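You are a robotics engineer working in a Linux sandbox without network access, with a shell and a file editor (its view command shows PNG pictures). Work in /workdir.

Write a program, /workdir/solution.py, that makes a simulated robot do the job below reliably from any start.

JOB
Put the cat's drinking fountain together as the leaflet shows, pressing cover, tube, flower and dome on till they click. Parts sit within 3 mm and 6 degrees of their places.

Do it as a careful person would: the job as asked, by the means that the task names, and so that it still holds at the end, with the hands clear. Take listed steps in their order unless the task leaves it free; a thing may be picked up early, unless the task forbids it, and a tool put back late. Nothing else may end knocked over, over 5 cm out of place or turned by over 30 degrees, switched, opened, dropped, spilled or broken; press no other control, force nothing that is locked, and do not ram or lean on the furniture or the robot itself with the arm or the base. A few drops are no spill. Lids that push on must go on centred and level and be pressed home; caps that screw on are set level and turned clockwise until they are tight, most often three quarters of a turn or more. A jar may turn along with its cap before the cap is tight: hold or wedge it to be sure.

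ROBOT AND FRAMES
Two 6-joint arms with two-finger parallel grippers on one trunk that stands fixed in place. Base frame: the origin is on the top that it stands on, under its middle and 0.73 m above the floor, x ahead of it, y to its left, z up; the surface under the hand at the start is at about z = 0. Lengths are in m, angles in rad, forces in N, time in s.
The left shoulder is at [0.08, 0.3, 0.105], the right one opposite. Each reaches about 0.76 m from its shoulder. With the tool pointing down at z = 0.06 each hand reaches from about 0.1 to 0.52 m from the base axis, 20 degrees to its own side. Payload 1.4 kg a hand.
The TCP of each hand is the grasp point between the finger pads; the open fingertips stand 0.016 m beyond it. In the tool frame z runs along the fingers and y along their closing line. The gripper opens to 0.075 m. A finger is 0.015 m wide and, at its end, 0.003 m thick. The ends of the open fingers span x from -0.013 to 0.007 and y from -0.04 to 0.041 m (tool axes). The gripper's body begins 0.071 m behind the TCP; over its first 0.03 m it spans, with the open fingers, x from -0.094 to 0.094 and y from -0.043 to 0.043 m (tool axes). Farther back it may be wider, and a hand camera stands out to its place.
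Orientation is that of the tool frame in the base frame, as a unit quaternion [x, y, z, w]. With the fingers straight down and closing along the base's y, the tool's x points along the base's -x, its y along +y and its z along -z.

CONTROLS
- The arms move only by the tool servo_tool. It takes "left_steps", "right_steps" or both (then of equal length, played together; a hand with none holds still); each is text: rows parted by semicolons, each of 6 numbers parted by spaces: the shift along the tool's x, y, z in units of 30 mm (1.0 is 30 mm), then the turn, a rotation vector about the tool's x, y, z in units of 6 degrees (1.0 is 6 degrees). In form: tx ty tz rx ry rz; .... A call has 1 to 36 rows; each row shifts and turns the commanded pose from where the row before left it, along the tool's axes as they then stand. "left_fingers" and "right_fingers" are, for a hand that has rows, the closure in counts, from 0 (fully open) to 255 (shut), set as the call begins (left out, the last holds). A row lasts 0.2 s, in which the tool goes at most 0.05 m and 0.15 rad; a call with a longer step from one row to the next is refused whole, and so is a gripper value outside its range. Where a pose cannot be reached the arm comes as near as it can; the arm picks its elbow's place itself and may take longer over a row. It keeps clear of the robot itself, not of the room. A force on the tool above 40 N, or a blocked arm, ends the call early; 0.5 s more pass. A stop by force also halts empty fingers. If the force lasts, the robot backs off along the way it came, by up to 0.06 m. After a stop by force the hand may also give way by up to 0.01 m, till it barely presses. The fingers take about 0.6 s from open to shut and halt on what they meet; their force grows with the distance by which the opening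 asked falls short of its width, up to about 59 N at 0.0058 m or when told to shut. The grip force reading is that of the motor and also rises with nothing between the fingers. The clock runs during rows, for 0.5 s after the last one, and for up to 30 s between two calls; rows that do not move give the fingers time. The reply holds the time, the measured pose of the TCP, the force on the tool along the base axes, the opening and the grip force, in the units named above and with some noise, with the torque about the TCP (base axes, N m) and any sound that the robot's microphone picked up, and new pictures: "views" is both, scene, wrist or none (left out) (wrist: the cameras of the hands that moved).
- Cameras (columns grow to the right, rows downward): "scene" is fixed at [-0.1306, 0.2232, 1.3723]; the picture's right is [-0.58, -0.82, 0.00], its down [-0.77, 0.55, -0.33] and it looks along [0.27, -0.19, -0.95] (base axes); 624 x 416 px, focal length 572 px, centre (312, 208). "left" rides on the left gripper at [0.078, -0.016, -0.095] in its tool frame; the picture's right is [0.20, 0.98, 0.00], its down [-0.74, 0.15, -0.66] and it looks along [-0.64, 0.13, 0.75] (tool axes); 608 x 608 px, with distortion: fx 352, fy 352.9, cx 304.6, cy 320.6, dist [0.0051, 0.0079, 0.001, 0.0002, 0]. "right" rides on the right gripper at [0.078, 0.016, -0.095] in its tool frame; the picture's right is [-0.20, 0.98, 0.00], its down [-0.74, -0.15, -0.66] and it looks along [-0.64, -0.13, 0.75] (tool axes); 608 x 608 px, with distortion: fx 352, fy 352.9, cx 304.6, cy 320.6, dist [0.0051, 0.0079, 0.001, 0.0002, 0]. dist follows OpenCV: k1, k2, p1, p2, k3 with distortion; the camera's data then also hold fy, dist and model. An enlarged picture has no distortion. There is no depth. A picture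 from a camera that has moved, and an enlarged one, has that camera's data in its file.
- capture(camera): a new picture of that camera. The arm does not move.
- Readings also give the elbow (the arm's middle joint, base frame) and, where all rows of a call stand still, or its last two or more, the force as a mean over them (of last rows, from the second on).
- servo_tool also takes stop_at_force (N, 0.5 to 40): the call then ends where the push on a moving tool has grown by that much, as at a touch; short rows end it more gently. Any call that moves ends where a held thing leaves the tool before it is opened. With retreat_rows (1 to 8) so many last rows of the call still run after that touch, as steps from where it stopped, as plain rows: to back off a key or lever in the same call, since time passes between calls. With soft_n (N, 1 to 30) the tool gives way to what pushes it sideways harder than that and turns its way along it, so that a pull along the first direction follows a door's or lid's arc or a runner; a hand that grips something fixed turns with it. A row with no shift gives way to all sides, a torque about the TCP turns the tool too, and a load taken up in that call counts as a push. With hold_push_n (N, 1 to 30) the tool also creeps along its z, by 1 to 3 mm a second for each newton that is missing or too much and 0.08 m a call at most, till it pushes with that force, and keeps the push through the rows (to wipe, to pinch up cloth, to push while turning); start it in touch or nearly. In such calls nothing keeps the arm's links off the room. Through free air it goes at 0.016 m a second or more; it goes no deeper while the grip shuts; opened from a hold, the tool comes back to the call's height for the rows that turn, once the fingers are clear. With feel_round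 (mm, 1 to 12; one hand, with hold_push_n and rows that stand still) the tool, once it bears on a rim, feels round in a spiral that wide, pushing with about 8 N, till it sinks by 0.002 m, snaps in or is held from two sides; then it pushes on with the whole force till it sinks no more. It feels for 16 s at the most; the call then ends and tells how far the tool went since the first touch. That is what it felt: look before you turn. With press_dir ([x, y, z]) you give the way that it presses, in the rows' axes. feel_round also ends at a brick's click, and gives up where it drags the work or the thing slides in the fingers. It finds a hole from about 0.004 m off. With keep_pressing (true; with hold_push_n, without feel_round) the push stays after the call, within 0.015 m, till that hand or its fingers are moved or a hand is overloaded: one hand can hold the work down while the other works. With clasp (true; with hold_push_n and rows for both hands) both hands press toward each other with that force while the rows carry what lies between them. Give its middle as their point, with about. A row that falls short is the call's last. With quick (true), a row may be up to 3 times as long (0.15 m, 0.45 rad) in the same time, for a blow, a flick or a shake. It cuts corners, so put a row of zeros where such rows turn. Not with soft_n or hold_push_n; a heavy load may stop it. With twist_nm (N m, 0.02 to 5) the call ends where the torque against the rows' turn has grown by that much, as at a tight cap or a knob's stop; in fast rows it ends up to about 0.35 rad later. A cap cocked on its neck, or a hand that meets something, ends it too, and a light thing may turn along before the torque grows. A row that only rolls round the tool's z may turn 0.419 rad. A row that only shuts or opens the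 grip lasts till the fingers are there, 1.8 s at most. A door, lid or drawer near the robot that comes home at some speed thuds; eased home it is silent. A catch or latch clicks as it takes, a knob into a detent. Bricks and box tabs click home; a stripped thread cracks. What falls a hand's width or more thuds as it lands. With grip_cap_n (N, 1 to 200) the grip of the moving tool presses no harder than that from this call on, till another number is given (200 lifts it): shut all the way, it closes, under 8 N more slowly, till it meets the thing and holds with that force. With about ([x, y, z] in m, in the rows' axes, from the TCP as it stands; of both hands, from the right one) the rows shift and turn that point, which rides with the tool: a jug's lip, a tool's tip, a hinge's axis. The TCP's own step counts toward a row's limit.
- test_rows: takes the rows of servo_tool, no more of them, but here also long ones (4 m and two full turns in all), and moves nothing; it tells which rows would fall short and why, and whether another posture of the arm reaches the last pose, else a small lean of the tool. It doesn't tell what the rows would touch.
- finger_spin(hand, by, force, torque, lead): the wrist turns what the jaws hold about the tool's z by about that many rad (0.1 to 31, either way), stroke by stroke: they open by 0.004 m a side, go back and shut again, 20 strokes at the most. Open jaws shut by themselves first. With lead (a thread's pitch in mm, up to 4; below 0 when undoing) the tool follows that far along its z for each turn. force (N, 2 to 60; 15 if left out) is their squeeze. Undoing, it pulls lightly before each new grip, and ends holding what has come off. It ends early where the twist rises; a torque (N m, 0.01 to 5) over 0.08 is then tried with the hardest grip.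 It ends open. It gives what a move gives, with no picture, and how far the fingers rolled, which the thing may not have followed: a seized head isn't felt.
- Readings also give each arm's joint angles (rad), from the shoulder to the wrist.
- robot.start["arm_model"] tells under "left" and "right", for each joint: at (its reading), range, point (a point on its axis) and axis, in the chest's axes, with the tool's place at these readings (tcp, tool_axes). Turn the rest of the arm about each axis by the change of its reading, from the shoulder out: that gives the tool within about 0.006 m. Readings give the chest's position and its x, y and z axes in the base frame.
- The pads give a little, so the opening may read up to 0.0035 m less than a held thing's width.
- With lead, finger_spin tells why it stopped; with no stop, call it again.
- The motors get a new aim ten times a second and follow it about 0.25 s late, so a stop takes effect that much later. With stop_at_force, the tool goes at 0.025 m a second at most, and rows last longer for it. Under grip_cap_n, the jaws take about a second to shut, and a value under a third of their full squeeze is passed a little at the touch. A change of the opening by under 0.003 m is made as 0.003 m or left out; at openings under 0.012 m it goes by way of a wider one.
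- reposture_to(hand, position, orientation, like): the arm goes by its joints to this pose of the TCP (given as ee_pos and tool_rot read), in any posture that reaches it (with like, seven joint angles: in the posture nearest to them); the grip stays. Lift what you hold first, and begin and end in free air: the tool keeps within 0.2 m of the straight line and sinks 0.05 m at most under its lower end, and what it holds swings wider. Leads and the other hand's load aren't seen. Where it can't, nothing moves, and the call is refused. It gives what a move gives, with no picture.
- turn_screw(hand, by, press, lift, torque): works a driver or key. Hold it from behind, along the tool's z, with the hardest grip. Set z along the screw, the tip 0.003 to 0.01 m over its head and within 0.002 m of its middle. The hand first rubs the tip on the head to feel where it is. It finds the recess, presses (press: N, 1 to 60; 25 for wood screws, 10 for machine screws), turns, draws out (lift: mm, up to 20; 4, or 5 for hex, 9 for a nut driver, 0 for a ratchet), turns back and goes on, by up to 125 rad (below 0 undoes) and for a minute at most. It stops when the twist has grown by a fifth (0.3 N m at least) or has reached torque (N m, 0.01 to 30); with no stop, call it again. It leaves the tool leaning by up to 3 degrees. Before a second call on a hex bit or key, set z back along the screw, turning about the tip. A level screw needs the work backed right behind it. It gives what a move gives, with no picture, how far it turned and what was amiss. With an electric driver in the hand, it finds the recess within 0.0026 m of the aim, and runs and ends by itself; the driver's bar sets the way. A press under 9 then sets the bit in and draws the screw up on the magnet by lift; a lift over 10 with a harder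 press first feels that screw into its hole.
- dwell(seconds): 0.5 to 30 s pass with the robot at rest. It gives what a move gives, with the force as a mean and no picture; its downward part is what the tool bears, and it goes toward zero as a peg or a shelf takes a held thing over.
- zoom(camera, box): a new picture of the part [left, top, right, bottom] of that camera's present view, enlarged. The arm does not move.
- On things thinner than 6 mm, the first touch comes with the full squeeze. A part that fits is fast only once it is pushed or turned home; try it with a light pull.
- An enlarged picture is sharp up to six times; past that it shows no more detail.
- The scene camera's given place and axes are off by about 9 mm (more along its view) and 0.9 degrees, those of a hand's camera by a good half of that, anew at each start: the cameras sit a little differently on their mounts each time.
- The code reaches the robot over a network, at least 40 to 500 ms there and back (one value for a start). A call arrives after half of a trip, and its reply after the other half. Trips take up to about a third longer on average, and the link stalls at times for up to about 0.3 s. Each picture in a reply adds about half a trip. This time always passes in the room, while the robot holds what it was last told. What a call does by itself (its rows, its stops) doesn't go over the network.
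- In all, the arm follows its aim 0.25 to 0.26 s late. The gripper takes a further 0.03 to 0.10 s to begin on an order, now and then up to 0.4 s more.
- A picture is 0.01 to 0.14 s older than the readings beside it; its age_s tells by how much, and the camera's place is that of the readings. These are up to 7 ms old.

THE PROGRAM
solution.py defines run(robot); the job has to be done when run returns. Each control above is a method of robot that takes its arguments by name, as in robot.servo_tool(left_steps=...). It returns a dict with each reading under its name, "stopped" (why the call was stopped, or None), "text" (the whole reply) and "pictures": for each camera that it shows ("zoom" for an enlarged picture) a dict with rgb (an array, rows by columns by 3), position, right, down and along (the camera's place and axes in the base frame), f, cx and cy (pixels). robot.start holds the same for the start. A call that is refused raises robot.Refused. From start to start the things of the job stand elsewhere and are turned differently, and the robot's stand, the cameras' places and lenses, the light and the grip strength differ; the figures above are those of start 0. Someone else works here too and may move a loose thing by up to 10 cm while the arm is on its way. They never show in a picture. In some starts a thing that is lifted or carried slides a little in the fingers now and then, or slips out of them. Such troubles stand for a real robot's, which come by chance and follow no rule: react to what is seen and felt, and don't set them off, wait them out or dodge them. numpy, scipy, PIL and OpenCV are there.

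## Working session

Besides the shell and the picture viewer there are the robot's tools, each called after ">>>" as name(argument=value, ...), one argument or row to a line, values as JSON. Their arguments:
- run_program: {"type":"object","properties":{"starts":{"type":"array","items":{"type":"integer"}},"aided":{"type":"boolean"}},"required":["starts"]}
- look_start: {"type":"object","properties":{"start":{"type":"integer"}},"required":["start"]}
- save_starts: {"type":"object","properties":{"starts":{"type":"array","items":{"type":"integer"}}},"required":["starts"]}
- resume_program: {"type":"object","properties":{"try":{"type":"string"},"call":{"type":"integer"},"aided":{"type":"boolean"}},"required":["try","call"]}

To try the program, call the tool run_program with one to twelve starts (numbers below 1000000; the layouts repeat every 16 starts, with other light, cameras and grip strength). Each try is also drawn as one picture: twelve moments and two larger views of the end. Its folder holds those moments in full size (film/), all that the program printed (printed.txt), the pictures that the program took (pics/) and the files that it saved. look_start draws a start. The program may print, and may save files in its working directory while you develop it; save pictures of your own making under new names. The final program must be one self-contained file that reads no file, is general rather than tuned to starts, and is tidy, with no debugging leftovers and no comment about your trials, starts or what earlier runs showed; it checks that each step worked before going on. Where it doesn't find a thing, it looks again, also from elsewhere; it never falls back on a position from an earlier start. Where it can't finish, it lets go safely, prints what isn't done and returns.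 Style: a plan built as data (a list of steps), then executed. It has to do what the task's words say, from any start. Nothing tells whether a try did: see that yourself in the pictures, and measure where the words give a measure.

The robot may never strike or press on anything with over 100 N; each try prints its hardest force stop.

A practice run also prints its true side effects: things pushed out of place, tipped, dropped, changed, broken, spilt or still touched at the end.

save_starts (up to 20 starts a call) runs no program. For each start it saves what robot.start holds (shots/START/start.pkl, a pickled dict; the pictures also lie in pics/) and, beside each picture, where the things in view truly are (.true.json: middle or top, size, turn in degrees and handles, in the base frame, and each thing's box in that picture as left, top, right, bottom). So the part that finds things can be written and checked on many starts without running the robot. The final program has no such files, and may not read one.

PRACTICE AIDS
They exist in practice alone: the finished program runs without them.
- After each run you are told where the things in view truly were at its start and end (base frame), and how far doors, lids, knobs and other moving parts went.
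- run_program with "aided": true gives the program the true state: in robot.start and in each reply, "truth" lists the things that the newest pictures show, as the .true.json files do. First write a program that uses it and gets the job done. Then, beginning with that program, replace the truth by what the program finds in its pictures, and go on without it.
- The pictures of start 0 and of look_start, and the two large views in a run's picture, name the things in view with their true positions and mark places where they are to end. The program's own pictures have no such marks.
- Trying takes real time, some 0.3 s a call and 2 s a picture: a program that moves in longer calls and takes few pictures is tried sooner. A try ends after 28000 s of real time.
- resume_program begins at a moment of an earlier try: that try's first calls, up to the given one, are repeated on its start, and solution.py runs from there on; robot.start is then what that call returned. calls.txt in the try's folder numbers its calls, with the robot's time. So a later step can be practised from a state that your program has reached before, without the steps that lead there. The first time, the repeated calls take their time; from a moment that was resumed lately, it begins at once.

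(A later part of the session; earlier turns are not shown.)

```bash
cd /workdir && cat src/70_build* dev/rec.py dev/x4.py build.sh dev/lg.py dev/cal.py dev/show.py
```

```text
# ---------------------------------------------------------------- putting parts in place

@dataclass(frozen=True)
class Step:
    """One step of the leaflet. Heights are in mm."""
    part: str
    seat: str               # the thing that the part is lined up with
    height: float           # of the part above its seat, when it is home
    hovers: tuple           # the heights above home at which it is lined up
    mouth: float            # the height above home at which it first meets a close fit
    hold: Hold              # how the part is held to put it in place
    spares: tuple = ()      # how it is picked up if it does not stand upright
    click: bool = False     # whether it has to be pressed home
    drop: float = 0         # how far above home it is let go
    wide: bool = False      # whether it hides the seat from the camera of the hand that holds it


class Builder(Handler):
    """Lines parts up over their seats, and sets or presses them down."""

    def homes(self, step):
        """The poses in which a step's part is in its place."""
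        seat = self.room[step.seat]
        place = carry(seat.pose, Z * step.height * MM)
        if step.part.endswith("filter"):
            sides = [frame(place, seat.pose[:3, :3] @ turn(spin * Z)) @ frame(FILTER_OFFSET * MM * X)
                     for spin in (0, np.pi)]
            taken = [thing.pose for thing in self.room.standing() if thing.kind == "filter" and thing.fitted]
            return [side for side in sides if all(side[:3, 0] @ other[:3, 0] < 0 for other in taken)]
        spins = (80, 90, 100, 260, 270, 280) if step.part == "dish" else range(0, 360, 10)
        return [frame(place, turn(spin * DEG * Z)) for spin in spins]

    def placing(self, arm, step, grip, space):
        """The best home pose for a part so held (None if out of reach), and the hand's room there."""
        homes = self.homes(step)
        tools = np.array([shifted(home, Z * step.drop * MM) @ inverse(grip) for home in homes])
        postures, eases = within_reach(arm, tools, Z * (step.hovers[0] - step.drop + 4) * MM)
        merits = eases - 0.3 * np.abs(postures[:, 5])
        options = [(-np.inf, None, -np.inf, 0)]
        for k in [k for k in np.argsort(-merits)[:8] if eases[k]]:
            clear = space.for_hand(tools[k], step.hold.opening(6))
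            options.append((merits[k] + min(clear / (3 * MM), 1), homes[k], clear, eases[k]))
        return max(options, key=lambda option: option[0])[1:]

    def judge(self, step):
        """A test of whether a part in some grip of some arm can be put in place."""
        part, verdicts = self.room[step.part], {}
        spaces = {arm: Space(self.room, arm, [part], alone=True) for arm in self.arms}

        def suits(arm, grip, planned=True):
            grip = right_way_up(part.shape, grip)
            key = arm, tuple((grip if part.shape.fold in (1, 2) else grip[:, 2:]).round(3).flat)
            if key not in verdicts and angle(grip[:3, 2], -Z) < 35 * DEG:
                verdicts[key] = self.placing(arm, step, grip, spaces[arm])[1:]
            clear, at_ease = verdicts.get(key, (-1, 0))
            return clear > 0.5 * MM and at_ease > 0.35 if planned else clear > -2 * MM
        return suits

    def final_grasp(self, step, pose, suits):
        """The best grasp, if there is one, in which a part at that pose can go straight to its place."""
        grasps = self.grasps(self.room[step.part], pose, step.hold)
        return next((grasp for grasp in grasps if suits(grasp.arm, grasp.grip)), None)

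    def first_grasp(self, step, suits):
        """The best grasp of a part where it lies, even if the grip has to be changed afterwards."""
        part = self.room[step.part]
        final = self.final_grasp(step, part.pose, suits)
        if final and final.merit > 1:
            return final
        options = [(final.merit + 0.7, final)] if final else []
        for hold in step.hold, *step.spares:
            handicap = 0.6 if step.spares and hold is step.hold else 0
            options += [(grasp.merit - handicap, grasp) for grasp in self.grasps(part, part.pose, hold)[:1]]
        if not options:
            raise Mishap(f"the {step.part} cannot be reached")
        return max(options, key=lambda option: option[0])[1]

    def pick_up(self, step, suits):
        """Picks a part up with the best grasp that the arms have a way to."""
        for _ in range(25):
            with suppress(NoWay):
                return self.take(self.room[step.part], self.first_grasp(step, suits))
        raise Mishap(f"there is no way to the {step.part}")

    def change_grip(self, arm, step, suits):
        """Stands the load down where it can be taken better, or passes it to the other hand."""
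        def upright_in(_, grip):
            return angle(grip[:3, 2], -Z) < 35 * DEG

        if angle(arm.grip[:3, 2], -Z) < 55 * DEG:
            for pose, posture in islice(self.free_spots(arm), 60):
                final = self.final_grasp(step, pose, suits)
                if final and final.merit > 1.3:
                    with suppress(NoWay):
                        return self.stand_down(arm, pose, posture)
        wishes = [(step.hold, suits), (step.hold, upright_in)]
        wishes += [(hold, lambda *_: True) for hold in (*step.spares, step.hold)]
        if not any(self.hand_over(arm, *wish) for wish in wishes):
            raise Mishap(f"there is no way to get a better grip on the {step.part}")

    def fetch(self, step):
        """Gets a step's part into a hand, in a grip that lets it be put in place; gives the arm."""
        part, suits = self.room[step.part], self.judge(step)
        for _ in range(6):
            arm = next((arm for arm in self.arms if arm.held is part), None)
            if arm is None:
                self.seek(part)
                self.pick_up(step, suits)
            elif arm.hold is step.hold and suits(arm, arm.grip, planned=False):
                return arm
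            else:
                self.change_grip(arm, step, suits)
        raise Mishap(f"the {step.part} cannot be taken in a grip that suits")

    def compare(self, step, pose, view):
        """Where one picture shows the part, counted from where it shows the seat."""
        part, seat = self.room[step.part], self.room[step.seat]
        others = self.room.solids(seat, part)
        own = view.arm.held is part
        blockers, view.blockers = view.blockers, [body for body in view.blockers if body[0] is not part.shape]
        doubt = doubt_of(2.5 * MM, 0.5 * DEG, spin_doubt(seat.shape) / 8, seat.pose[:3, :3], Z * seat.shape.height)
        base = locate([view], seat.shape, seat.pose, doubt, others + [(part.shape, pose)])
        doubt = doubt_of((1 if own else 2.5) * MM, 1.5 * DEG, spin_doubt(part.shape) / 4, pose[:3, :3])
        fit = locate([view], part.shape, pose, doubt, others + [(seat.shape, base.pose)])
        mouth = Z * step.height * MM if step.seat in ("basin", "dish") else Z * seat.shape.height
        error = carry(seat.pose, mouth) - carry(base.pose, mouth)
        SHOT("compare", view, [(part.shape, fit.pose), (seat.shape, base.pose)], others, round(fit.support, 2), fit.count, round(base.support, 2), base.count, error, between(pose, shifted(fit.pose, error)))
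        view.blockers = blockers
        if min(fit.support, base.support) < 0.4 or min(fit.count, base.count) < 25:
            return None
        effect = np.c_[np.eye(3), np.cross(np.eye(3), base.pose[:3, :3] @ mouth).T]
        line = (pose[:3, 3] - view.eye) * 0.008
        doubt = fit.doubt + doubt_of(0.15 * MM, 0.4 * DEG, 0.4 * DEG)
        doubt[:3, :3] += effect @ base.doubt @ effect.T + np.outer(line, line)
        return Fit(shifted(fit.pose, error), fit.support, fit.count, doubt)

    def glance(self, arm, step, pose):
        part, seat = self.room[step.part], self.room[step.seat]
        points = np.vstack([surround(part.shape, pose, 5 * MM), surround(seat.shape, seat.pose, 5 * MM)])
        if step.seat == "basin":
            points = points[np.linalg.norm(points - pose[:3, 3], axis=1) < 0.045]
        return self.compare(step, pose, arm.look(points))

    def install(self, arm, step):
        """Takes the held part to its place, sets or presses it down and lets go."""
        home = self.placing(arm, step, arm.grip, Space(self.room, arm, alone=True))[0]
        fitting = Fitting(self, arm, step, home)
        fitting.arrive()
        try:
            fitting.enter()
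            fitting.put_down()
        except Mishap:
            fitting.withdraw()
            raise
        self.release(arm, fitting.home)
        self.check(arm, step)

    def check(self, arm, step):
        """Makes sure that a part that has been let go sits in its place."""
        part, fits, eyes = self.room[step.part], [], []
        for again in range(3):
            if again:
                self.vantage(arm, [(part.shape, part.pose)], 55, eyes, 0.17 + part.shape.radius)
            eyes.append(arm.camera(arm.tool).eye)
            fits += filter(None, [self.glance(arm, step, part.pose)])
            pose, _ = fuse(part.pose, doubt_of(5 * MM, 5 * DEG, 5 * DEG), fits)
            miss = between(part.pose, pose)
            NOTE("check", miss, arm.clicked)
            if fits and np.linalg.norm(miss[:3]) < 2.4 * MM and np.linalg.norm(miss[3:5]) < 3.5 * DEG:
                part.fitted = True
                return
        part.pose = pose
        raise Mishap(f"the {step.part} does not sit in its place")

    def build(self, step):
        """Does one step, trying again after a mishap; tells whether it was done."""
        for arm in self.arms:
            arm.failures = []
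        for _ in range(5):
            try:
                self.install(self.fetch(step), step)
                return True
            except Mishap as mishap:
                print(f"{step.part}: {mishap}")
        return False


class Fitting:
    """Brings a held part exactly over its home, and down into it. Heights count from home, in mm."""

    def __init__(self, builder, arm, step, home):
        self.builder, self.arm, self.step, self.home = builder, arm, step, home
        self.part, self.seat = arm.held, builder.room[step.seat]
        self.grip = arm.grip        # takes up the arm's own error as well, as the seat shows it
        self.doubt = doubt_of(3 * MM, 0.7 * DEG, 1 * DEG)

    @property
    def pose(self):
        return self.arm.tool @ self.grip

    @property
    def height(self):
        return (self.pose - self.home)[2, 3] / MM

    def tool_at(self, height):
        return shifted(self.home, Z * height * MM) @ inverse(self.grip)

    def arrive(self):
        """Takes the part above its place, and the other hand's camera to where it sees both."""
        arm, step = self.arm, self.step
        over = arm.true.solve(self.tool_at(step.hovers[0] + 3))[0][0]
        self.builder.travel(arm, over, [self.tool_at(step.drop)])
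        self.builder.measure_grip(arm)
        self.grip = arm.grip
        arm.settle(self.tool_at(step.hovers[0]), 2 * MM)
        targets = [(self.part.shape, self.pose), (self.seat.shape, self.seat.pose)]
        eyes, seen = [] if step.wide else [arm.camera(arm.tool).eye], []
        for _ in range(1 + step.wide):
            self.builder.vantage(arm.other, targets, 20 if step.wide else 45, eyes, 0.22)
            eyes.append(arm.other.camera(arm.other.tool).eye)
            seen.append(self.measure())
        if not any(seen):
            raise Mishap(f"the {step.part} and its seat cannot be seen")

    def measure(self):
        """Looks how the part stands to its seat; tells whether that could be seen."""
        arm, step = self.arm, self.step
        viewers = [arm.other] if step.wide else [arm.other, arm]
        fits = [fit for viewer in viewers if (fit := self.builder.glance(viewer, step, arm.tool @ arm.grip))]
        pose, doubt = fuse(self.pose, self.doubt, fits)
        NOTE("measure", between(self.pose, pose), "to home", between(self.home, pose))
        self.grip, self.doubt = inverse(arm.tool) @ pose, doubt + doubt_of(0.5 * MM, 0.2 * DEG, 0.2 * DEG)
        if self.part.shape.fold != 1:
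            self.home = frame(self.home[:3, 3], swing(pose[:3, 2], Z) @ pose[:3, :3])
        return bool(fits)

    def hover(self, height, mouth):
        """Holds the part at a height from which the shoulder alone would swing it to the mouth."""
        arm = self.arm

        def goal():
            posture = arm.true.solve(self.tool_at(mouth), arm.posture)[0][0]
            lever = arm.levers(self.home[:3, 3]) @ SHOULDER
            return arm.true.pose(posture - SHOULDER * (height - mouth) * MM / lever)

        for _ in range(4):
            arm.settle(goal(), 0.7 * MM, self.grip)
            self.measure()
            miss = between(self.pose, goal() @ self.grip)
            NOTE("miss", miss)
            if np.linalg.norm(miss[:2]) < 0.75 * MM and np.linalg.norm(miss[3:]) < 1.2 * DEG:
                return

    def enter(self):
        """Lowers the part into the mouth of its seat. Only the shoulder moves for that, as the
        other joints would slip sideways; if the part lands on the rim it is lined up anew."""
        arm, step = self.arm, self.step
        arm.clicked = False
        for height in step.hovers[:-1]:
            self.hover(height, height)
        for _ in range(6):
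            self.hover(step.hovers[-1], step.mouth)
            lever = arm.levers(self.home[:3, 3]) @ SHOULDER
            swing_down = (self.height - step.mouth + 3) * MM / lever + 0.022 * np.sign(lever)
            arm.urge(arm.command + SHOULDER * swing_down)
            NOTE("entered", between(self.home, self.pose), arm.force.tolist())
            self.measure()
            if arm.clicked or self.height < max(step.mouth - 2.2, 2):
                return
        raise Mishap(f"the {step.part} does not go onto its seat")

    def put_down(self):
        """Takes the part the rest of the way down, and presses ever harder if it has to click."""
        arm, step, point = self.arm, self.step, self.home[:3, 3]
        if self.height > step.drop + 3:
            arm.glide(self.tool_at(step.drop))
        if step.click:
            self.builder.park(arm.other)
            arm.set_fingers(0, FIRM)
            for force in PUSHES:
                if not arm.clicked:
                    arm.bear(self.tool_at(0), point, force)
                    NOTE("push", force, arm.clicked, between(self.home, self.pose), arm.force.tolist())
            if not arm.clicked:
                raise Mishap(f"the {step.part} does not click")
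        if not step.drop:
            arm.bear(self.tool_at(0), point, 4)
        NOTE("set", between(self.home, self.pose), arm.force.tolist())

    def withdraw(self):
        """Lifts the hand straight off the fountain."""
        self.arm.unload()
        self.arm.glide(shifted(self.arm.tool, Z * max(self.step.hovers[0] - self.height, 0) * MM))


def SHOT(*a):
    pass


FIRM = 50                           # N of squeeze on a part that is pressed home
PUSHES = (8, 13, 18, 23, 28, 33)    # N
FILTER_TAB = Hold(4, 13, 15, 25, (90, 270), 8)

PLAN = [
    Step("pump", "basin", 8.5, (12,), 6, Hold(42, 15, 9)),
    Step("impeller", "pump", 11.4, (23,), 14.6, Hold(17.5, 20.5, 12, 15, tuple(range(0, 360, 60))),
         (Hold(10.3, 5.5, 180, 15),), drop=6),
    Step("cover", "pump", 26, (14,), 3, Hold(33, 8, 12), (Hold(10, 20, 0),), click=True),
    Step("foam ring", "cover", -20.4, (51, 27), 20.4, Hold(58, 10, 11, 0)),
    Step("tube", "cover", 14, (15,), 10, Hold(16, 40, 14), (Hold(16, 16, 90), Hold(16, 16, 270)), click=True),
    Step("dish", "tube", 1.5, (62,), 56.5, Hold(38, 18, 18), wide=True),
    Step("first filter", "dish", 3.5, (28, 16), 10.5, FILTER_TAB),
    Step("second filter", "dish", 3.5, (28, 16), 10.5, FILTER_TAB),
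    Step("plate", "tube", 20.8, (43,), 30.2, Hold(34, 17.5, 18), wide=True),
    Step("flower", "tube", 48, (16,), 10, Hold(24, 18.5, 18), (Hold(24, 3.5, 180),), click=True),
    Step("dome", "flower", 18, (14,), 8, Hold(32, 7, 18), click=True),
]


import pickle as _pickle, time as _time, os as _os
np.set_printoptions(precision=1,suppress=True,linewidth=170)
_U=np.array([MM,MM,MM,DEG,DEG,DEG])
_NAMES={'fountain basin':'basin','cordless pump':'pump','impeller':'impeller','impeller cover':'cover','foam ring':'foam ring','riser tube':'tube','filter dish':'dish','carbon filter':'filter','drinking plate':'plate','flower spout':'flower','flower dome':'dome'}
class Rec:
    def __init__(s,robot): s.robot=robot; s.start=robot.start; s.Refused=robot.Refused; s.log=[('start',{},robot.start)]; s.truth={}; s.n=0; s.t=0; globals()['REC']=s
    def __getattr__(s,name):
        if name.startswith('__'): raise AttributeError(name)
        def call(**kw):
            r=getattr(s.robot,name)(**kw); s.log.append((name,kw,r)); s.n+=1; s.t=r.get('time',s.t); s.last=r
            for t in r.get('truth') or []: s.truth[t['name'],t['centre'][1]>0 if t['name']=='carbon filter' else 0]=t
            return r
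        return call
    def save(s): _pickle.dump(s.log,open('log.pkl','wb'))
def _draw(v,items,others=()):
    a=np.clip(v.rgb*(150/max(40,np.percentile(v.rgb,85))),0,255).astype(np.uint8)
    for k,(sh,T) in enumerate(items):
        pts,tan=v.visible_edges(sh,T,[it for j,it in enumerate(items) if j!=k]+list(others))
        if not len(pts): continue
        o,d,_,_=edge_terms(v,pts,tan,T)
        for u,dd in zip(v.project(carry(T,pts)),d): cv2.circle(a,tuple((u*16).astype(int)),20,(0,255,0) if dd<1.2 else (255,0,0),-1,cv2.LINE_AA,4)
    return a
_N=[0]
def _shot(tag,v,items,others=()):
    _N[0]+=1; cv2.imwrite('d%03d_%s.jpg'%(_N[0],tag.replace(' ','_')),_draw(v,items,others)[...,::-1]); return _N[0]
def _true(thing,pose):
    ts=[t for t in REC.truth.values() if _NAMES.get(t['name'])==thing.kind]
    if not ts: return ''
    m=carry(pose,Z*thing.shape.height/2); t=min(ts,key=lambda t:np.linalg.norm(m-t['centre']))
    return 'err%s tilt %.1f/%d'%((m-t['centre'])/MM,angle(pose[:3,2],Z)/DEG,t['tilt'])
def NOTE(tag,*a):
    out=[]
    if len(a)>2 and isinstance(a[0],Thing):
        thing,fit,views=a[:3]; a=a[3:]; out+=[thing.kind]
        if fit: out+=['sup %.2f n%d'%(fit.support,fit.count),_true(thing,fit.pose),'pic',*[_shot(tag+'_'+thing.kind,v,[(thing.shape,fit.pose)]) for v in views]]
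    for x in a:
        if isinstance(x,np.ndarray) and x.shape==(6,): x=x/_U
        elif isinstance(x,np.ndarray) and x.shape==(3,): x=x/MM
        elif isinstance(x,float): x=round(x,4)
        out.append(x)
    print('#%d t%.0f'%(REC.n,REC.t),tag,*out,flush=True)
def checkpoint(w,name):
    rs=[a.robot for a in w.arms]
    for a in w.arms: a.robot=None; a.__dict__.pop('lookouts',None)
    st=dict(n=REC.n,truth=REC.truth,things={k:(t.pose,t.fitted) for k,t in w.room.things.items()},board=w.room.board.pose,start=REC.start,
        arms=[dict(true=vars(a.true),held=[k for k,t in w.room.things.items() if t is a.held],hold=a.hold and vars(a.hold),**{k:getattr(a,k) for k in ('mount_error','finger_mount','grip','aim','reading','posture','gap')}) for a in w.arms])
    _pickle.dump(st,open('cp_%s.pkl'%name.replace(' ','_'),'wb'))
    for a,r in zip(w.arms,rs): a.robot=r
    print('CHECKPOINT',name,'call',REC.n)
def restore(cls,robot,path):
    st=_pickle.load(open(path,'rb')); robot.start=st['start']; robot.n=st['n']; robot.truth=st['truth']; w=cls(robot); w.room.board.pose=st['board']
    for k,(p,f) in st['things'].items(): w.room[k].pose=p; w.room[k].fitted=f
    for a,d in zip(w.arms,st['arms']):
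        d=dict(d); a.true=Linkage.__new__(Linkage); vars(a.true).update(d.pop('true')); h=d.pop('held'); a.held=w.room[h[0]] if h else None; h=d.pop('hold'); a.hold=next((x for st_ in PLAN for x in (st_.hold,*st_.spares) if vars(x)==h),None); vars(a).update(d)
    return w
def SHOT(tag,v,items,others,s1,n1,s2,n2,*a): NOTE(tag,v.arm.name[0],'pic',_shot(tag,v,items,others),'%.2f/%d %.2f/%d'%(s1,n1,s2,n2),*a)
def state(a,tag=''): r=REC.last; NOTE('  state',tag,'aim-read',between(a.reading,a.aim),'F',np.array(r.get(a.name+'_mean force',r[a.name+'_contact_force'])).tolist(),'gap',a.gap,r['stopped'],[l for l in r['text'].split('\n') if not l.startswith(('left_','right_','chest','time')) and 'joints allow' not in l and l.strip()])
def tr(kind): print('   truth',[(t['centre'],t['tilt']) for t in REC.truth.values() if _NAMES.get(t['name'])==kind])
def resume(robot,path,n=None):
    now=robot.start; robot=Rec(robot); w=restore(Builder,robot,'/workdir/runs/'+path+'.pkl')
    if n:
        robot.n=n
        for a in w.arms: a.read(now); a.aim=a.reading
    return robot,w
def tryit(f,*a):
    for k in range(3):
        try: return f(*a)
        except Mishap as e: NOTE('MISHAP',str(e))
    raise Exception('gave up')
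def snap(a,pts,tag='snap'): v=a.look(pts); print('pic',_shot(tag,v,[])); return v

def go(w,first,last=99):
    for step in PLAN[first:last]:
        t=_time.time(); ok=w.build(step); print('STEP',step.part,ok,'real %.0f'%(_time.time()-t)); tr(w.room[step.part].kind); checkpoint(w,step.part)
        if not ok: break
def run(robot):
    robot,w=resume(robot,'033_start1/cp_tube')
    try: go(w,5)
    finally: robot.save()
#!/bin/bash
# build.sh [extra files...] : concatenates src into dev/lib.py and solution.py
cd /workdir; cat src/*.py > dev/lib.py; cat src/*.py "$@" > solution.py
from geo import *
import glob,sys,os
np.set_printoptions(precision=2,suppress=True,linewidth=170)
U=np.array([MM,MM,MM,DEG,DEG,DEG])
exec(open('/workdir/dev/rec.py').read())
class Dummy: pass
def load(run,cp=None):
    """worker, and list of (call, view maker, truth) for all pictures of a run"""
    d=glob.glob(f'/workdir/runs/{run}')[0]; log=pickle.load(open(d+'/log.pkl','rb'))
    cp=glob.glob(f'/workdir/runs/{cp}')[0] if cp else d+'/cp_survey.pkl'
    w=restore(Builder,Dummy(),cp); n0=pickle.load(open(cp,'rb'))['n'] if not cp.startswith(d) else 0
    for a in w.arms: a.held=None
    out={}; tr=dict(pickle.load(open(cp,'rb'))['truth']); last=None
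    for i,(name,kw,r) in enumerate(log):
        for t in r.get('truth') or []: tr[t['name'],t['centre'][1]>0 if t['name']=='carbon filter' else 0]=t
        if 'left_ee_pos' in r and name!='start': last=r
        if name in('zoom','capture') and last is not None:
            def mk(r=r,kw=kw,last=last):
                for a in w.arms: a.read(last)
                a=w.arms[kw['camera']=='right']; return a.view_of(list(r['pictures'].values())[0])
            out[i+n0]=(mk,dict(tr))
    return w,out
def tru(tr,kind): return [t for t in tr.values() if NAMES.get(t['name'])==kind][0]
from geo import *
np.set_printoptions(precision=2,suppress=True,linewidth=170)
def calib(par,make,fixed,obs,widths=(12,10,8,6,5,4,3,2,2,1.5,1.5,1.5),sd=1.0,tilt=3):
    """obs: list of [views, pose, others]"""
    par=dict(par); names=[k for k in par if k not in fixed]; p0=dict(par); priors=[o[1].copy() for o in obs]
    for w in widths:
        sh=make(par); alts=[make({**par,k:par[k]+1e-4}) for k in names]
        n=6*len(obs)+len(names); H=np.zeros((n,n)); b=np.zeros(n); sup=[]
        for i,o in enumerate(obs):
            T=o[1]; B=np.linalg.inv(doubt_of(0.01,tilt*DEG,(10 if sh.fold else 0)*DEG,T[:3,:3])); ii=np.arange(6*i,6*i+6); H[np.ix_(ii,ii)]+=B; b[ii]+=B@between(T,priors[i])
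            for v in o[0]:
                eye=carry(inverse(T),v.eye); P_,Tn=sh.edges(eye); ok=~v.hidden(carry(T,P_),[(sh,T)]+list(o[2]))
                off,d,sl,_=edge_terms(v,P_[ok],Tn[ok],T); JV=[]
                for a in alts:
                    Q=a.edges(eye)[0]
                    JV.append(np.sum(sl[:,:3]*((Q-P_)[ok]@T[:3,:3].T),1)/1e-4 if len(Q)==len(P_) else 0*off)
                Jm=np.c_[sl,np.array(JV).T]; idx=np.r_[ii,np.arange(n-len(names),n)]; ww=w*min(1,max(0.4,v.f/1000)) if w>3 else w
                wt=np.maximum(1-(d/ww)**2,0)**2/(0.3*ww)**2*0.3
                H[np.ix_(idx,idx)]+=Jm.T@(Jm*wt[:,None]); b[idx]+=Jm.T@(wt*off); sup.append(np.mean(np.exp(-.5*d**2)))
        idx=np.arange(n-len(names),n); H[idx,idx]+=1/sd**2; b[idx]+=np.array([p0[k]-par[k] for k in names])/sd**2
        x=np.linalg.solve(H,b); C=np.linalg.inv(H)
        for k,dx in zip(names,x[idx]): par[k]+=dx
        for i,o in enumerate(obs): o[1]=nudged(o[1],x[6*i:6*i+6])
    print('  ',', '.join('%s=%.2f(%.2f)'%(k,par[k],np.sqrt(C[j,j])) for k,j in zip(names,idx)),np.round(sup,2))
    return par
from scipy.ndimage import maximum_filter
def votes(obs,rr,zz,tol=0.7,n=72):
    a=np.linspace(0,2*np.pi,n,endpoint=False); R,Zz=np.meshgrid(rr,zz); tot=[]
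    for o in obs:
        T=o[1]
        for v in o[0]:
            P_=np.concatenate([R[...,None,None]*polar(1,a),np.broadcast_to(Zz[...,None,None],R.shape+(n,1))],-1).reshape(-1,3)*MM
            Tn=np.tile(np.c_[polar(1,a+np.pi/2),0*a],(R.size,1))
            off,d,_=v.match(carry(T,P_),Tn@T[:3,:3].T); tot.append(np.exp(-.5*(d/tol)**2).reshape(R.shape+(n,)).mean(-1))
    return np.array(tot)
def peaks(obs,rr,zz,top=12,**kw):
    V=votes(obs,rr,zz,**kw); S=V.mean(0); k=np.argwhere((S==maximum_filter(S,5))); k=k[np.argsort(-S[k[:,0],k[:,1]])][:top]
    print('   ',' '.join('(%.1f,%.1f:%.2f)'%(rr[j],zz[i],S[i,j]) for i,j in k)); return S
import sys,glob
from mont import *
run=sys.argv[1]; d=glob.glob(f'/workdir/runs/{run}')[0]; size=int(sys.argv[2]); fs=[]
for a in sys.argv[3:]:
    if '-' in a and a[0].isdigit(): lo,hi=map(int,a.split('-')); fs+=[f for k in range(lo,hi+1) for f in glob.glob(f'{d}/d{k:03d}_*')]
    elif a.isdigit(): fs+=glob.glob(f'{d}/d{int(a):03d}_*')
    else: fs+=sorted(glob.glob(f'{d}/{a}'))
mont([np.array(Image.open(f).convert('RGB')) for f in fs],'/workdir/pics/a.png',cols=min(len(fs),max(1,1600//size)),size=size,tags=[f.split('/')[-1][:-4] for f in fs])
```

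```bash
cd /workdir && ls runs | tail -5 && nproc && free -g && cut -c1-170 runs/034_start1/printed.txt | awk 'NR>0' | head -150
```

```text
030_start1
031_start1
032_start1
033_start1
034_start1
2
               total        used        free      shared  buff/cache   available
Mem:               3           0           3           0           0           3
Swap:              0           0           0
#464 t815 inspect dish sup 0.74 n437 err[ 0.8 -1.   0.1] tilt 0.1/0 pic 1
#469 t824 take dish sup 0.71 n399 err[ 1.3  0.2 -0.1] tilt 0.3/0 pic 2 [ 0.6  1.2 -0.1 -0.3 -0.1  1.3]
#475 t833 reached [-0.2  0.5  0.9  0.1 -0.1  0.1]
#476 t836 gap 0.0371
#478 t837 grip dish sup 0.71 n330 err[0.9 0.1 1.1] tilt 0.7/1 pic 3 [-1.1 -0.3 -0.9 -0.2 -0.2 -0.1]
#483 t859 grip dish sup 0.73 n333 err[-1.  -1.3  1.4] tilt 0.4/1 pic 4 [ 0.1  0.9  0.4  0.2 -0.1  0.8]
#487 t867 compare r pic 5 0.54/246 0.74/134 [ 3.6  1.4 -1.8] [ 0.2  0.7 -2.3  0.6  0.  -0.7]
#487 t867 measure [-0.   0.3 -2.2  0.4  0.  -0.6] to home [ 1.6  1.6 61.1  0.5  0.1 -0.5]
#490 t875 compare r pic 6 0.54/154 0.69/145 [ 3.9 -1.7 -0. ] [ 2.8 -1.3 -0.8  0.5 -0.  -0.5]
#490 t875 measure [-0.3 -1.3  0.9  0.  -0.   0. ] to home [ 1.6  0.  62.1  0.6 -0.1  0.1]
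#493 t880 compare r pic 7 0.51/157 0.80/133 [ 4.3 -1.6 -1.5] [ 3.8 -0.8 -2.8  0.7  0.  -0.3]
#493 t880 measure [ 0.5  0.6 -0.8  0.1  0.   0.1] to home [ 0.7  0.3 59.9 -0.3 -0.5  0. ]
#493 t880 miss [-0.9 -0.2  2.1 -0.2 -0.  -0. ]
#495 t883 compare r pic 8 0.52/155 0.81/138 [ 4.1 -1.6 -1.5] [ 3.6 -0.9 -2.8  0.6 -0.  -0.4]
#495 t883 measure [ 0.5 -0.1 -0.2  0.  -0.  -0. ] to home [ 0.3  0.5 61.2 -0.5 -0.4  0.3]
#495 t883 miss [-0.5 -0.4  0.8 -0.1 -0.2 -0. ]
#496 t885 entered [ 0.1  0.5 51.8  0.6  0.6 -0.1] [-5.6, 3.8, -4.1]
#497 t885 compare r pic 9 0.52/161 0.77/109 [ 4.5 -1.7 -1.7] [ 4.4 -0.8 -2.3  0.4 -0.1 -0.2]
#497 t885 measure [ 0.8  0.   0.5 -0.1 -0.   0.1] to home [ 0.9  0.5 52.4  0.6  0.5 -0.1]
#499 t888 set [ 0.2  0.3 -0.5  0.3  0.1  0.1] [3.3, -3.0, 3.0]
#502 t892 compare l pic 10 0.67/339 0.79/141 [-0.3 -1.4 -1.2] [-0.8 -0.4  0.4 -0.3  0.  -0.2]
#502 t892 check [-0.8 -0.4  0.4 -0.3  0.  -0.2] False
STEP dish True real 205
   truth [([0.374, -0.015, 0.072], 0)]
CHECKPOINT dish call 502
#508 t903 inspect filter sup 0.53 n153 err[ 0.3 -0.   2.1] tilt 1.3/0 pic 11
#518 t918 take filter sup 0.65 n131 err[ 0.8 -0.4  1.3] tilt 0.8/0 pic 12 [ 0.5 -0.2 -0.7  0.9 -0.6 -0.1]
#522 t925 reached [-0.3  0.3  0.9 -0.1 -0.1 -0.2]
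#523 t928 gap 0.0032
#525 t929 grip filter sup 0.61 n101 err[ 0.4 -0.6  2.2] tilt 0.9/0 pic 13 [ 0.3  0.6 -2.   0.7  0.9 -0.4]
#528 t936 grip filter sup 0.53 n102 err[-1.   1.7  3.8] tilt 1.2/1 pic 14 [-0.3 -0.3 -0.9  0.3 -0.7  0.1]
#532 t943 compare l pic 15 0.53/103 0.68/252 [ 0.4  0.2 -1.8] [ 1.   0.2 -1.  -0.9  0.4 -0.3]
#533 t943 compare r pic 16 0.58/102 0.64/220 [ 1.2 -1.6 -0.6] [ 1.2 -1.3 -0.8 -0.4 -0.3 -0. ]
#533 t943 measure [ 1.5 -1.1 -1.8 -0.6  0.1 -0.1] to home [ 0.4 -1.1 28.8 -0.5 -0.2  0.1]
#537 t951 compare l pic 17 0.53/107 0.69/251 [ 0.3  0.2 -1.6] [ 0.8 -0.7 -2.3 -1.2  0.3  0. ]
#538 t951 compare r pic 18 0.57/100 0.67/214 [ 1.2 -1.2 -1.5] [ 0.7 -1.2 -1.5 -0.1 -0.1 -0. ]
#538 t951 measure [-0.4  0.1 -0.6 -0.   0.   0.1] to home [-0.3  0.1 27.  -0.2 -0.1 -0. ]
#538 t951 miss [ 0.3 -0.1  1.   0.2  0.1  0. ]
#545 t966 compare l pic 19 0.47/104 0.69/254 [ 0.3  0.2 -1.7] [ 2.  -1.3  0.   1.1  1.  -0.5]
#546 t966 compare r pic 20 0.58/99 0.73/182 [ 2.5 -1.9  0.7] [ 1.8 -1.2  0.7  2.3  0.   0.2]
#546 t966 measure [ 1.  -0.2  2.3  1.1  0.2 -0. ] to home [ 2.   1.9 22.1  2.3 -1.1 -0.2]
#546 t966 miss [-1.7 -1.6 -6.1 -1.8  0.5  0.2]
#553 t980 compare l pic 21 0.72/74 0.66/305 [ 0.1  0.7 -1.5] [ 1.5  3.2  1.7 -1.2 -0.3 -0.7]
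#554 t980 compare r pic 22 0.72/71 0.68/235 [ 2.2 -1.2  0.1] [ 1.1 -2.4  1.9 -1.  -0.1 -0. ]
#554 t980 measure [ 1.  -0.4 -1.8 -0.8 -0.3 -0.1] to home [-0.2 -1.3  2.7 -1.9 -0.1 -0.2]
#554 t980 miss [ 0.5  1.6 13.3  2.4 -0.5  0.2]
#561 t996 compare l pic 23 0.49/106 0.70/272 [ 0.4 -0.3 -1.7] [ 3.  -3.2 -2.7 -2.  -1.  -0.2]
#562 t996 compare r pic 24 0.58/95 0.71/209 [ 2.  -2.4 -1.2] [ 0.7 -3.2 -1.5 -0.6  0.9  0.1]
#562 t996 measure [-0.6 -1.4 -1.  -0.5 -0.1  0.1] to home [-1.6 -1.4 16.   0.  -0.6  0.2]
#562 t996 miss [ 1.9  1.6  0.   0.4 -0.1 -0.2]
#565 t1001 compare l pic 25 0.54/102 0.68/269 [ 0.1 -1.  -1.7] [ 2.1 -5.4 -2.9  1.1 -0.1  0.1]
#566 t1001 compare r pic 26 0.58/96 0.72/208 [ 2.  -3.1 -1.2] [ 1.3 -3.3 -2.4  2.2 -0.3 -0.2]
#566 t1001 measure [-1.1 -0.6  1.   1.2 -0.1  0.1] to home [-0.7  0.2 16.2  1.8 -0.5  0. ]
#566 t1001 miss [ 1.   0.1 -0.2 -1.3 -0.2 -0. ]
#567 t1003 entered [-1.4 -0.7  6.   0.9  0.7 -0. ] [-1.3, -1.7, 0.3]
#568 t1003 compare l pic 27 0.69/96 0.68/298 [ 0.2 -0.8 -1.6] [ 2.1 -2.3 -0.1  1.7 -0.8  0.4]
#569 t1003 compare r pic 28 0.55/88 0.73/233 [ 1.6 -2.7 -0.6] [ 1.  -2.4 -1.1  2.3 -0.2  1. ]
#569 t1003 measure [ 0.3  0.9  0.7  0.8 -0.2  0.4] to home [-1.   0.2  6.7  1.7  0.5  0.4]
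#571 t1006 set [-0.4 -0.3  3.5  0.3 -0.2  0.1] [0.6, -0.7, 3.7]
#574 t1009 compare r pic 29 0.52/96 0.74/277 [ 2.5 -3.1 -0.7] [-2.7 -1.4  5.6  0.4 -0.4 -0.7]
#574 t1009 check [-2.5 -1.4  5.2  0.4 -0.4 -0.7] False
#577 t1015 compare r pic 30 0.64/95 0.54/224 [ 1.9 -3.2 -0.5] [ 0.6 -1.7  2.4  3.1  0.3 -0.1]
#577 t1015 check [ 0.2 -1.1  1.5  1.8 -0.  -0.4] False
STEP first filter True real 443
   truth [([0.243, 0.307, 0.019], 0), ([0.381, -0.052, 0.073], 0)]
CHECKPOINT first filter call 577
#583 t1031 inspect filter sup 0.53 n148 err[-2.6  1.2  1.4] tilt 0.7/0 pic 31
#593 t1047 take filter sup 0.59 n133 err[-0.8  0.8  1.4] tilt 1.3/0 pic 32 [ 2.2 -0.3 -0.   0.6 -1.9  0.4]
#596 t1052 reached [-0.6  0.1  0.5  0.1  0.1  0. ]
#597 t1055 gap 0.0032
#599 t1056 grip filter sup 0.62 n101 err[-0.1  0.3  2.1] tilt 1.0/0 pic 33 [-0.7 -0.7 -1.3 -0.5  0.5 -0.3]
#602 t1063 grip filter sup 0.55 n98 err[-0.8 -1.7  3.5] tilt 2.0/1 pic 34 [-0.  -0.2 -0.   0.7  2.1  0. ]
#606 t1070 compare r pic 35 0.48/108 0.63/190 [ 3.1 -3.3 -0.9] [ 2.  -5.8  0.7  1.7 -0.9  0.2]
#607 t1070 compare l pic 36 0.58/100 0.78/130 [ 2.2 -1.2 -1.8] [ 2.3 -1.1 -1.6  0.9 -1.6  0.6]
#607 t1070 measure [ 2.7 -1.1 -2.2  1.1 -1.1  0.4] to home [ 3.  -1.1 24.3  1.5 -1.   0.3]
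#614 t1086 compare r pic 37 0.51/110 0.62/197 [ 3.  -3.3 -1. ] [ 2.3 -5.2  0.4  2.1 -1.4 -0.3]
#615 t1086 compare l pic 38 0.56/99 0.77/138 [ 2.1 -1.  -1.3] [ 2.2 -0.9 -1.2  1.4 -1.6  0.6]
#615 t1086 measure [ 0.2  0.3  0.   0.4 -0.3 -0.1] to home [-0.4 -0.3 27.9  0.4 -0.1 -0.2]
#615 t1086 miss [ 0.4  0.3  0.1 -0.4  0.1  0.2]
#622 t1101 compare r pic 39 0.52/102 0.65/184 [ 3.  -3.3 -0.9] [ 2.9  1.7  0.2 -2.1 -2.  -0.2]
#623 t1101 compare l pic 40 0.59/100 0.80/135 [ 3.1 -1.1  0.6] [ 2.7 -1.4  1.5 -0.8 -0.1 -1.2]
#623 t1101 measure [-0.2 -0.2  3.8 -1.5  0.1 -0.5] to home [ 0.1 -1.8 23.2 -2.7 -0.6 -0.5]
#623 t1101 miss [ 0.2  1.5 -7.2  2.2  0.   0.5]
#630 t1116 compare r pic 41 0.60/99 0.63/221 [ 2.5 -3.3 -0.2] [ 1.  -1.6  2.2 -0.9 -1.6 -0.4]
#631 t1116 compare l pic 42 0.53/90 0.76/173 [ 2.3 -1.3 -0.3] [ 2.3 -1.5  0.6 -1.1 -2.  -0.4]
#631 t1116 measure [-1.4 -0.4  0.6 -0.5 -0.3 -0.1] to home [-1.9  1.1  4.8  0.4 -0.2 -0.3]
#631 t1116 miss [ 2.1 -1.4 11.2 -0.9 -0.5  0.3]
#638 t1131 compare r pic 43 0.45/104 0.59/198 [ 2.  -3.1 -0.7] [ 1.7  0.5 -1.3 -0.  -0.3  1. ]
#639 t1131 compare l pic 44 0.57/95 0.76/194 [ 0.9 -1.6 -1.7] [ 0.6 -1.8 -0.9  0.8 -2.2 -0. ]
#639 t1131 measure [-0.3 -0.1 -2.2  0.4  0.1  0.4] to home [ 0.5  0.3 14.7 -0.3 -0.5  0.5]
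#639 t1131 miss [-0.3 -0.6  1.3 -0.3 -0.2 -0.5]
#640 t1134 entered [-0.2  0.7  6.3  0.6  0.4  0.4] [-0.9, 0.3, 1.0]
#641 t1134 compare r pic 45 0.63/103 0.61/221 [ 2.  -3.2 -0.6] [ 0.7 -2.7  0.7 -0.3 -1.1  1.1]
#642 t1134 compare l pic 46 0.57/89 0.73/212 [ 1.2 -1.4 -1. ] [ 0.5 -1.1 -0.5  0.4 -2.3  0.4]
#642 t1134 measure [-0.1  0.6 -0.4  0.1 -0.2  0.3] to home [-0.3  1.2  5.9  0.7  0.2  0.7]
#644 t1137 set [ 0.3 -0.5  2.7 -0.2 -0.3 -0. ] [-4.4, 2.8, 0.5]
#647 t1140 compare l pic 47 0.59/101 0.79/253 [ 0.7 -1.4 -1.1] [-0.2 -0.5  2.1  0.9 -2.2  0.4]
#647 t1140 check [-0.1 -0.5  2.   0.9 -2.2  0.4] False
STEP second filter True real 409
   truth [([0.37, 0.021, 0.073], 0), ([0.382, -0.051, 0.073], 0)]
CHECKPOINT second filter call 647
#653 t1149 inspect plate sup 0.79 n204 err[-0.2 -2.1  0.6] tilt 0.1/0 pic 48
#658 t1160 take plate sup 0.78 n151 err[-0.2 -1.2  1.1] tilt 0.2/0 pic 49 [-0.1  1.   0.5  0.2  0.1 -0. ]
#663 t1167 reached [ 1.2 -0.4  1.2 -0.  -0.1 -0. ]
#664 t1170 gap 0.0331
#666 t1171 grip plate sup 0.83 n118 err[-0.5 -0.2  2. ] tilt 0.4/0 pic 50 [-0.2  0.8 -1.1 -0.1  0.   0. ]
#672 t1183 grip plate sup 0.86 n118 err[-1.1 -0.3  1.2] tilt 0.4/1 pic 51 [-0.2 -0.7  0.2 -0.1  0.   0. ]
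#676 t1191 compare l pic 52 0.54/65 0.58/49 [1.4 0.1 0. ] [ 1.6 -0.5  0.4 -0.7  0.2 -0. ]
#676 t1191 measure [ 1.6 -0.3  0.3 -0.5  0.2 -0. ] to home [ 1.5 -1.4 42.9 -1.2  0.3  0.1]
#679 t1198 compare l pic 53 0.65/102 0.00/0 [0. 0. 0.] [-1.  -0.4 -0.1 -0.6  0.3 -0. ]
#679 t1198 measure [ 0.  0.  0. -0.  0. -0.] to home [ 1.5 -1.3 42.9 -1.2  0.2  0. ]
#683 t1206 compare l pic 54 0.62/101 0.00/0 [0. 0. 0.] [-0.5 -0.3  0.1  1.  -0.9  0. ]
#683 t1206 measure [0. 0. 0. 0. 0. 0.] to home [-0.3  0.2 43.1  1.3 -1.5  0.1]
#683 t1206 miss [-0.1 -0.4 -0.1 -0.   0.1  0. ]
#684 t1208 entered [-0.9  1.  23.7 -0.5  0.6  0.1] [-5.6, -3.1, -3.1]
#685 t1208 compare l pic 55 0.56/117 0.00/0 [0. 0. 0.] [ 0.2 -1.1  0.8  0.9 -0.9 -0. ]
#685 t1208 measure [ 0.  0.  0. -0.  0.  0.] to home [-0.9  1.  23.7 -0.5  0.6  0.1]
#687 t1210 set [-0.2  0.7  0.6  0.2 -0.1 -0.1] [1.7, 1.3, 1.9]
#691 t1214 compare r pic 56 0.87/115 0.67/107 [ 0.6 -2.5  1.4] [-2.2 -1.   1.9  0.2 -0.3  0. ]
#691 t1214 check [-2.  -0.9  1.8  0.2 -0.3  0. ] False
#694 t1219 compare r pic 57 0.64/177 0.74/121 [ 1.2 -0.4 -1.8] [-0.4  0.5 -1.2 -0.   0.2 -0. ]
#694 t1219 check [-0.3  0.2 -0.4  0.1 -0.  -0. ] False
STEP plate True real 172
   truth [([0.374, -0.015, 0.09], 0)]
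CHECKPOINT plate call 694
#703 t1252 inspect flower sup 0.58 n338 err[-0.4 -1.1 -0.4] tilt 0.5/0 pic 58
#708 t1260 take flower sup 0.53 n322 err[ 0.6  0.3 -0.7] tilt 0.3/0 pic 59 [ 1.2  1.4 -0.4  0.1 -0.7  0.3]
#711 t1267 reached [-0.2 -0.4 -0.4 -0.  -0.  -0.3]
#712 t1270 gap 0.023
#714 t1271 grip flower sup 0.46 n257 err[-1.1  0.  -0.6] tilt 0.8/0 pic 60 [-0.3 -0.4 -1.5 -0.5  0.  -0.5]
#714 t1271 grip flower sup 0.52 n257 err[-0.7 -0.1 -1. ] tilt 0.3/0 pic 61 [-0.6 -0.5 -0.9  0.2 -0.  -0.2]
#717 t1279 grip flower sup 0.44 n255 err[-0.4  1.2  1.9] tilt 1.3/1 pic 62 [ 0.5 -0.3 -1.9  1.2  0.1  0.1]
#717 t1279 grip flower sup 0.51 n251 err[1.  0.4 0.2] tilt 1.0/1 pic 63 [-0.4  0.2  0.3  0.3 -0.1  0.1]
#723 t1294 compare r pic 64 0.58/197 0.58/13 [ 1.2 -0.   0.1] [ 1.3  0.6 -0.8  1.1 -0.1  0.3]
#724 t1294 compare l pic 65 0.51/251 0.00/0 [0. 0. 0.] [-0.1  0.1 -0.1  0.1 -0.1  0. ]
#724 t1294 measure [0. 0. 0. 0. 0. 0.] to home [ 0.5 -0.5 13.8  0.1  0.2  0.1]
flower: the flower and its seat cannot be seen
#727 t1295 grip flower sup 0.50 n256 err[-0.3 -0.5  0.8] tilt 0.4/1 pic 66 [ 0.  -0.1  0.2  0.1 -0.   0. ]
#731 t1299 compare r pic 67 0.55/196 0.00/0 [ 0.9 -3.5 -0.8] [ 0.7 -3.1 -1.5  1.1 -0.   0.5]
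#732 t1299 compare l pic 68 0.48/257 0.00/0 [0. 0. 0.] [ 0.1 -0.1  0.5  0.1 -0.2  0.3]
#732 t1299 measure [0. 0. 0. 0. 0. 0.] to home [-0.2  0.8 13.7  0.2  0.2 -0.2]
flower: the flower and its seat cannot be seen
#735 t1301 grip flower sup 0.43 n258 err[-1.   0.5  2.3] tilt 1.0/1 pic 69 [ 0.4 -0.7 -1.6  0.8 -0.2 -0.4]
#735 t1301 grip flower sup 0.50 n258 err[-0.2 -0.   1. ] tilt 0.2/1 pic 70 [ 0.  -0.2 -0.  -0.3 -0.1 -0.2]
#739 t1307 compare r pic 71 0.56/209 0.55/29 [ 0.9 -1.7  0.2] [ 1.3 -1.2 -0.1  0.8 -0.   0.1]
#740 t1307 compare l pic 72 0.42/247 0.00/0 [0. 0. 0.] [-0.2  0.2  1.5 -0.9  0.7  0.5]
#740 t1307 measure [ 1.3 -1.  -0.2  0.6 -0.   0.1] to home [ 1.7 -0.8 16.1  0.6 -0.   0.2]
#747 t1322 compare r pic 73 0.54/206 0.55/16 [ 1.  -0.4 -0.2] [ 0.7 -0.7 -0.6  0.3 -0.4 -0.1]
#748 t1322 compare l pic 74 0.50/252 0.00/0 [0. 0. 0.] [ 0.4  0.4  0.4 -0.6 -0.5 -0.1]
#748 t1322 measure [0. 0. 0. 0. 0. 0.] to home [-1.   1.6 13.7 -0.3 -0.3  0. ]
```

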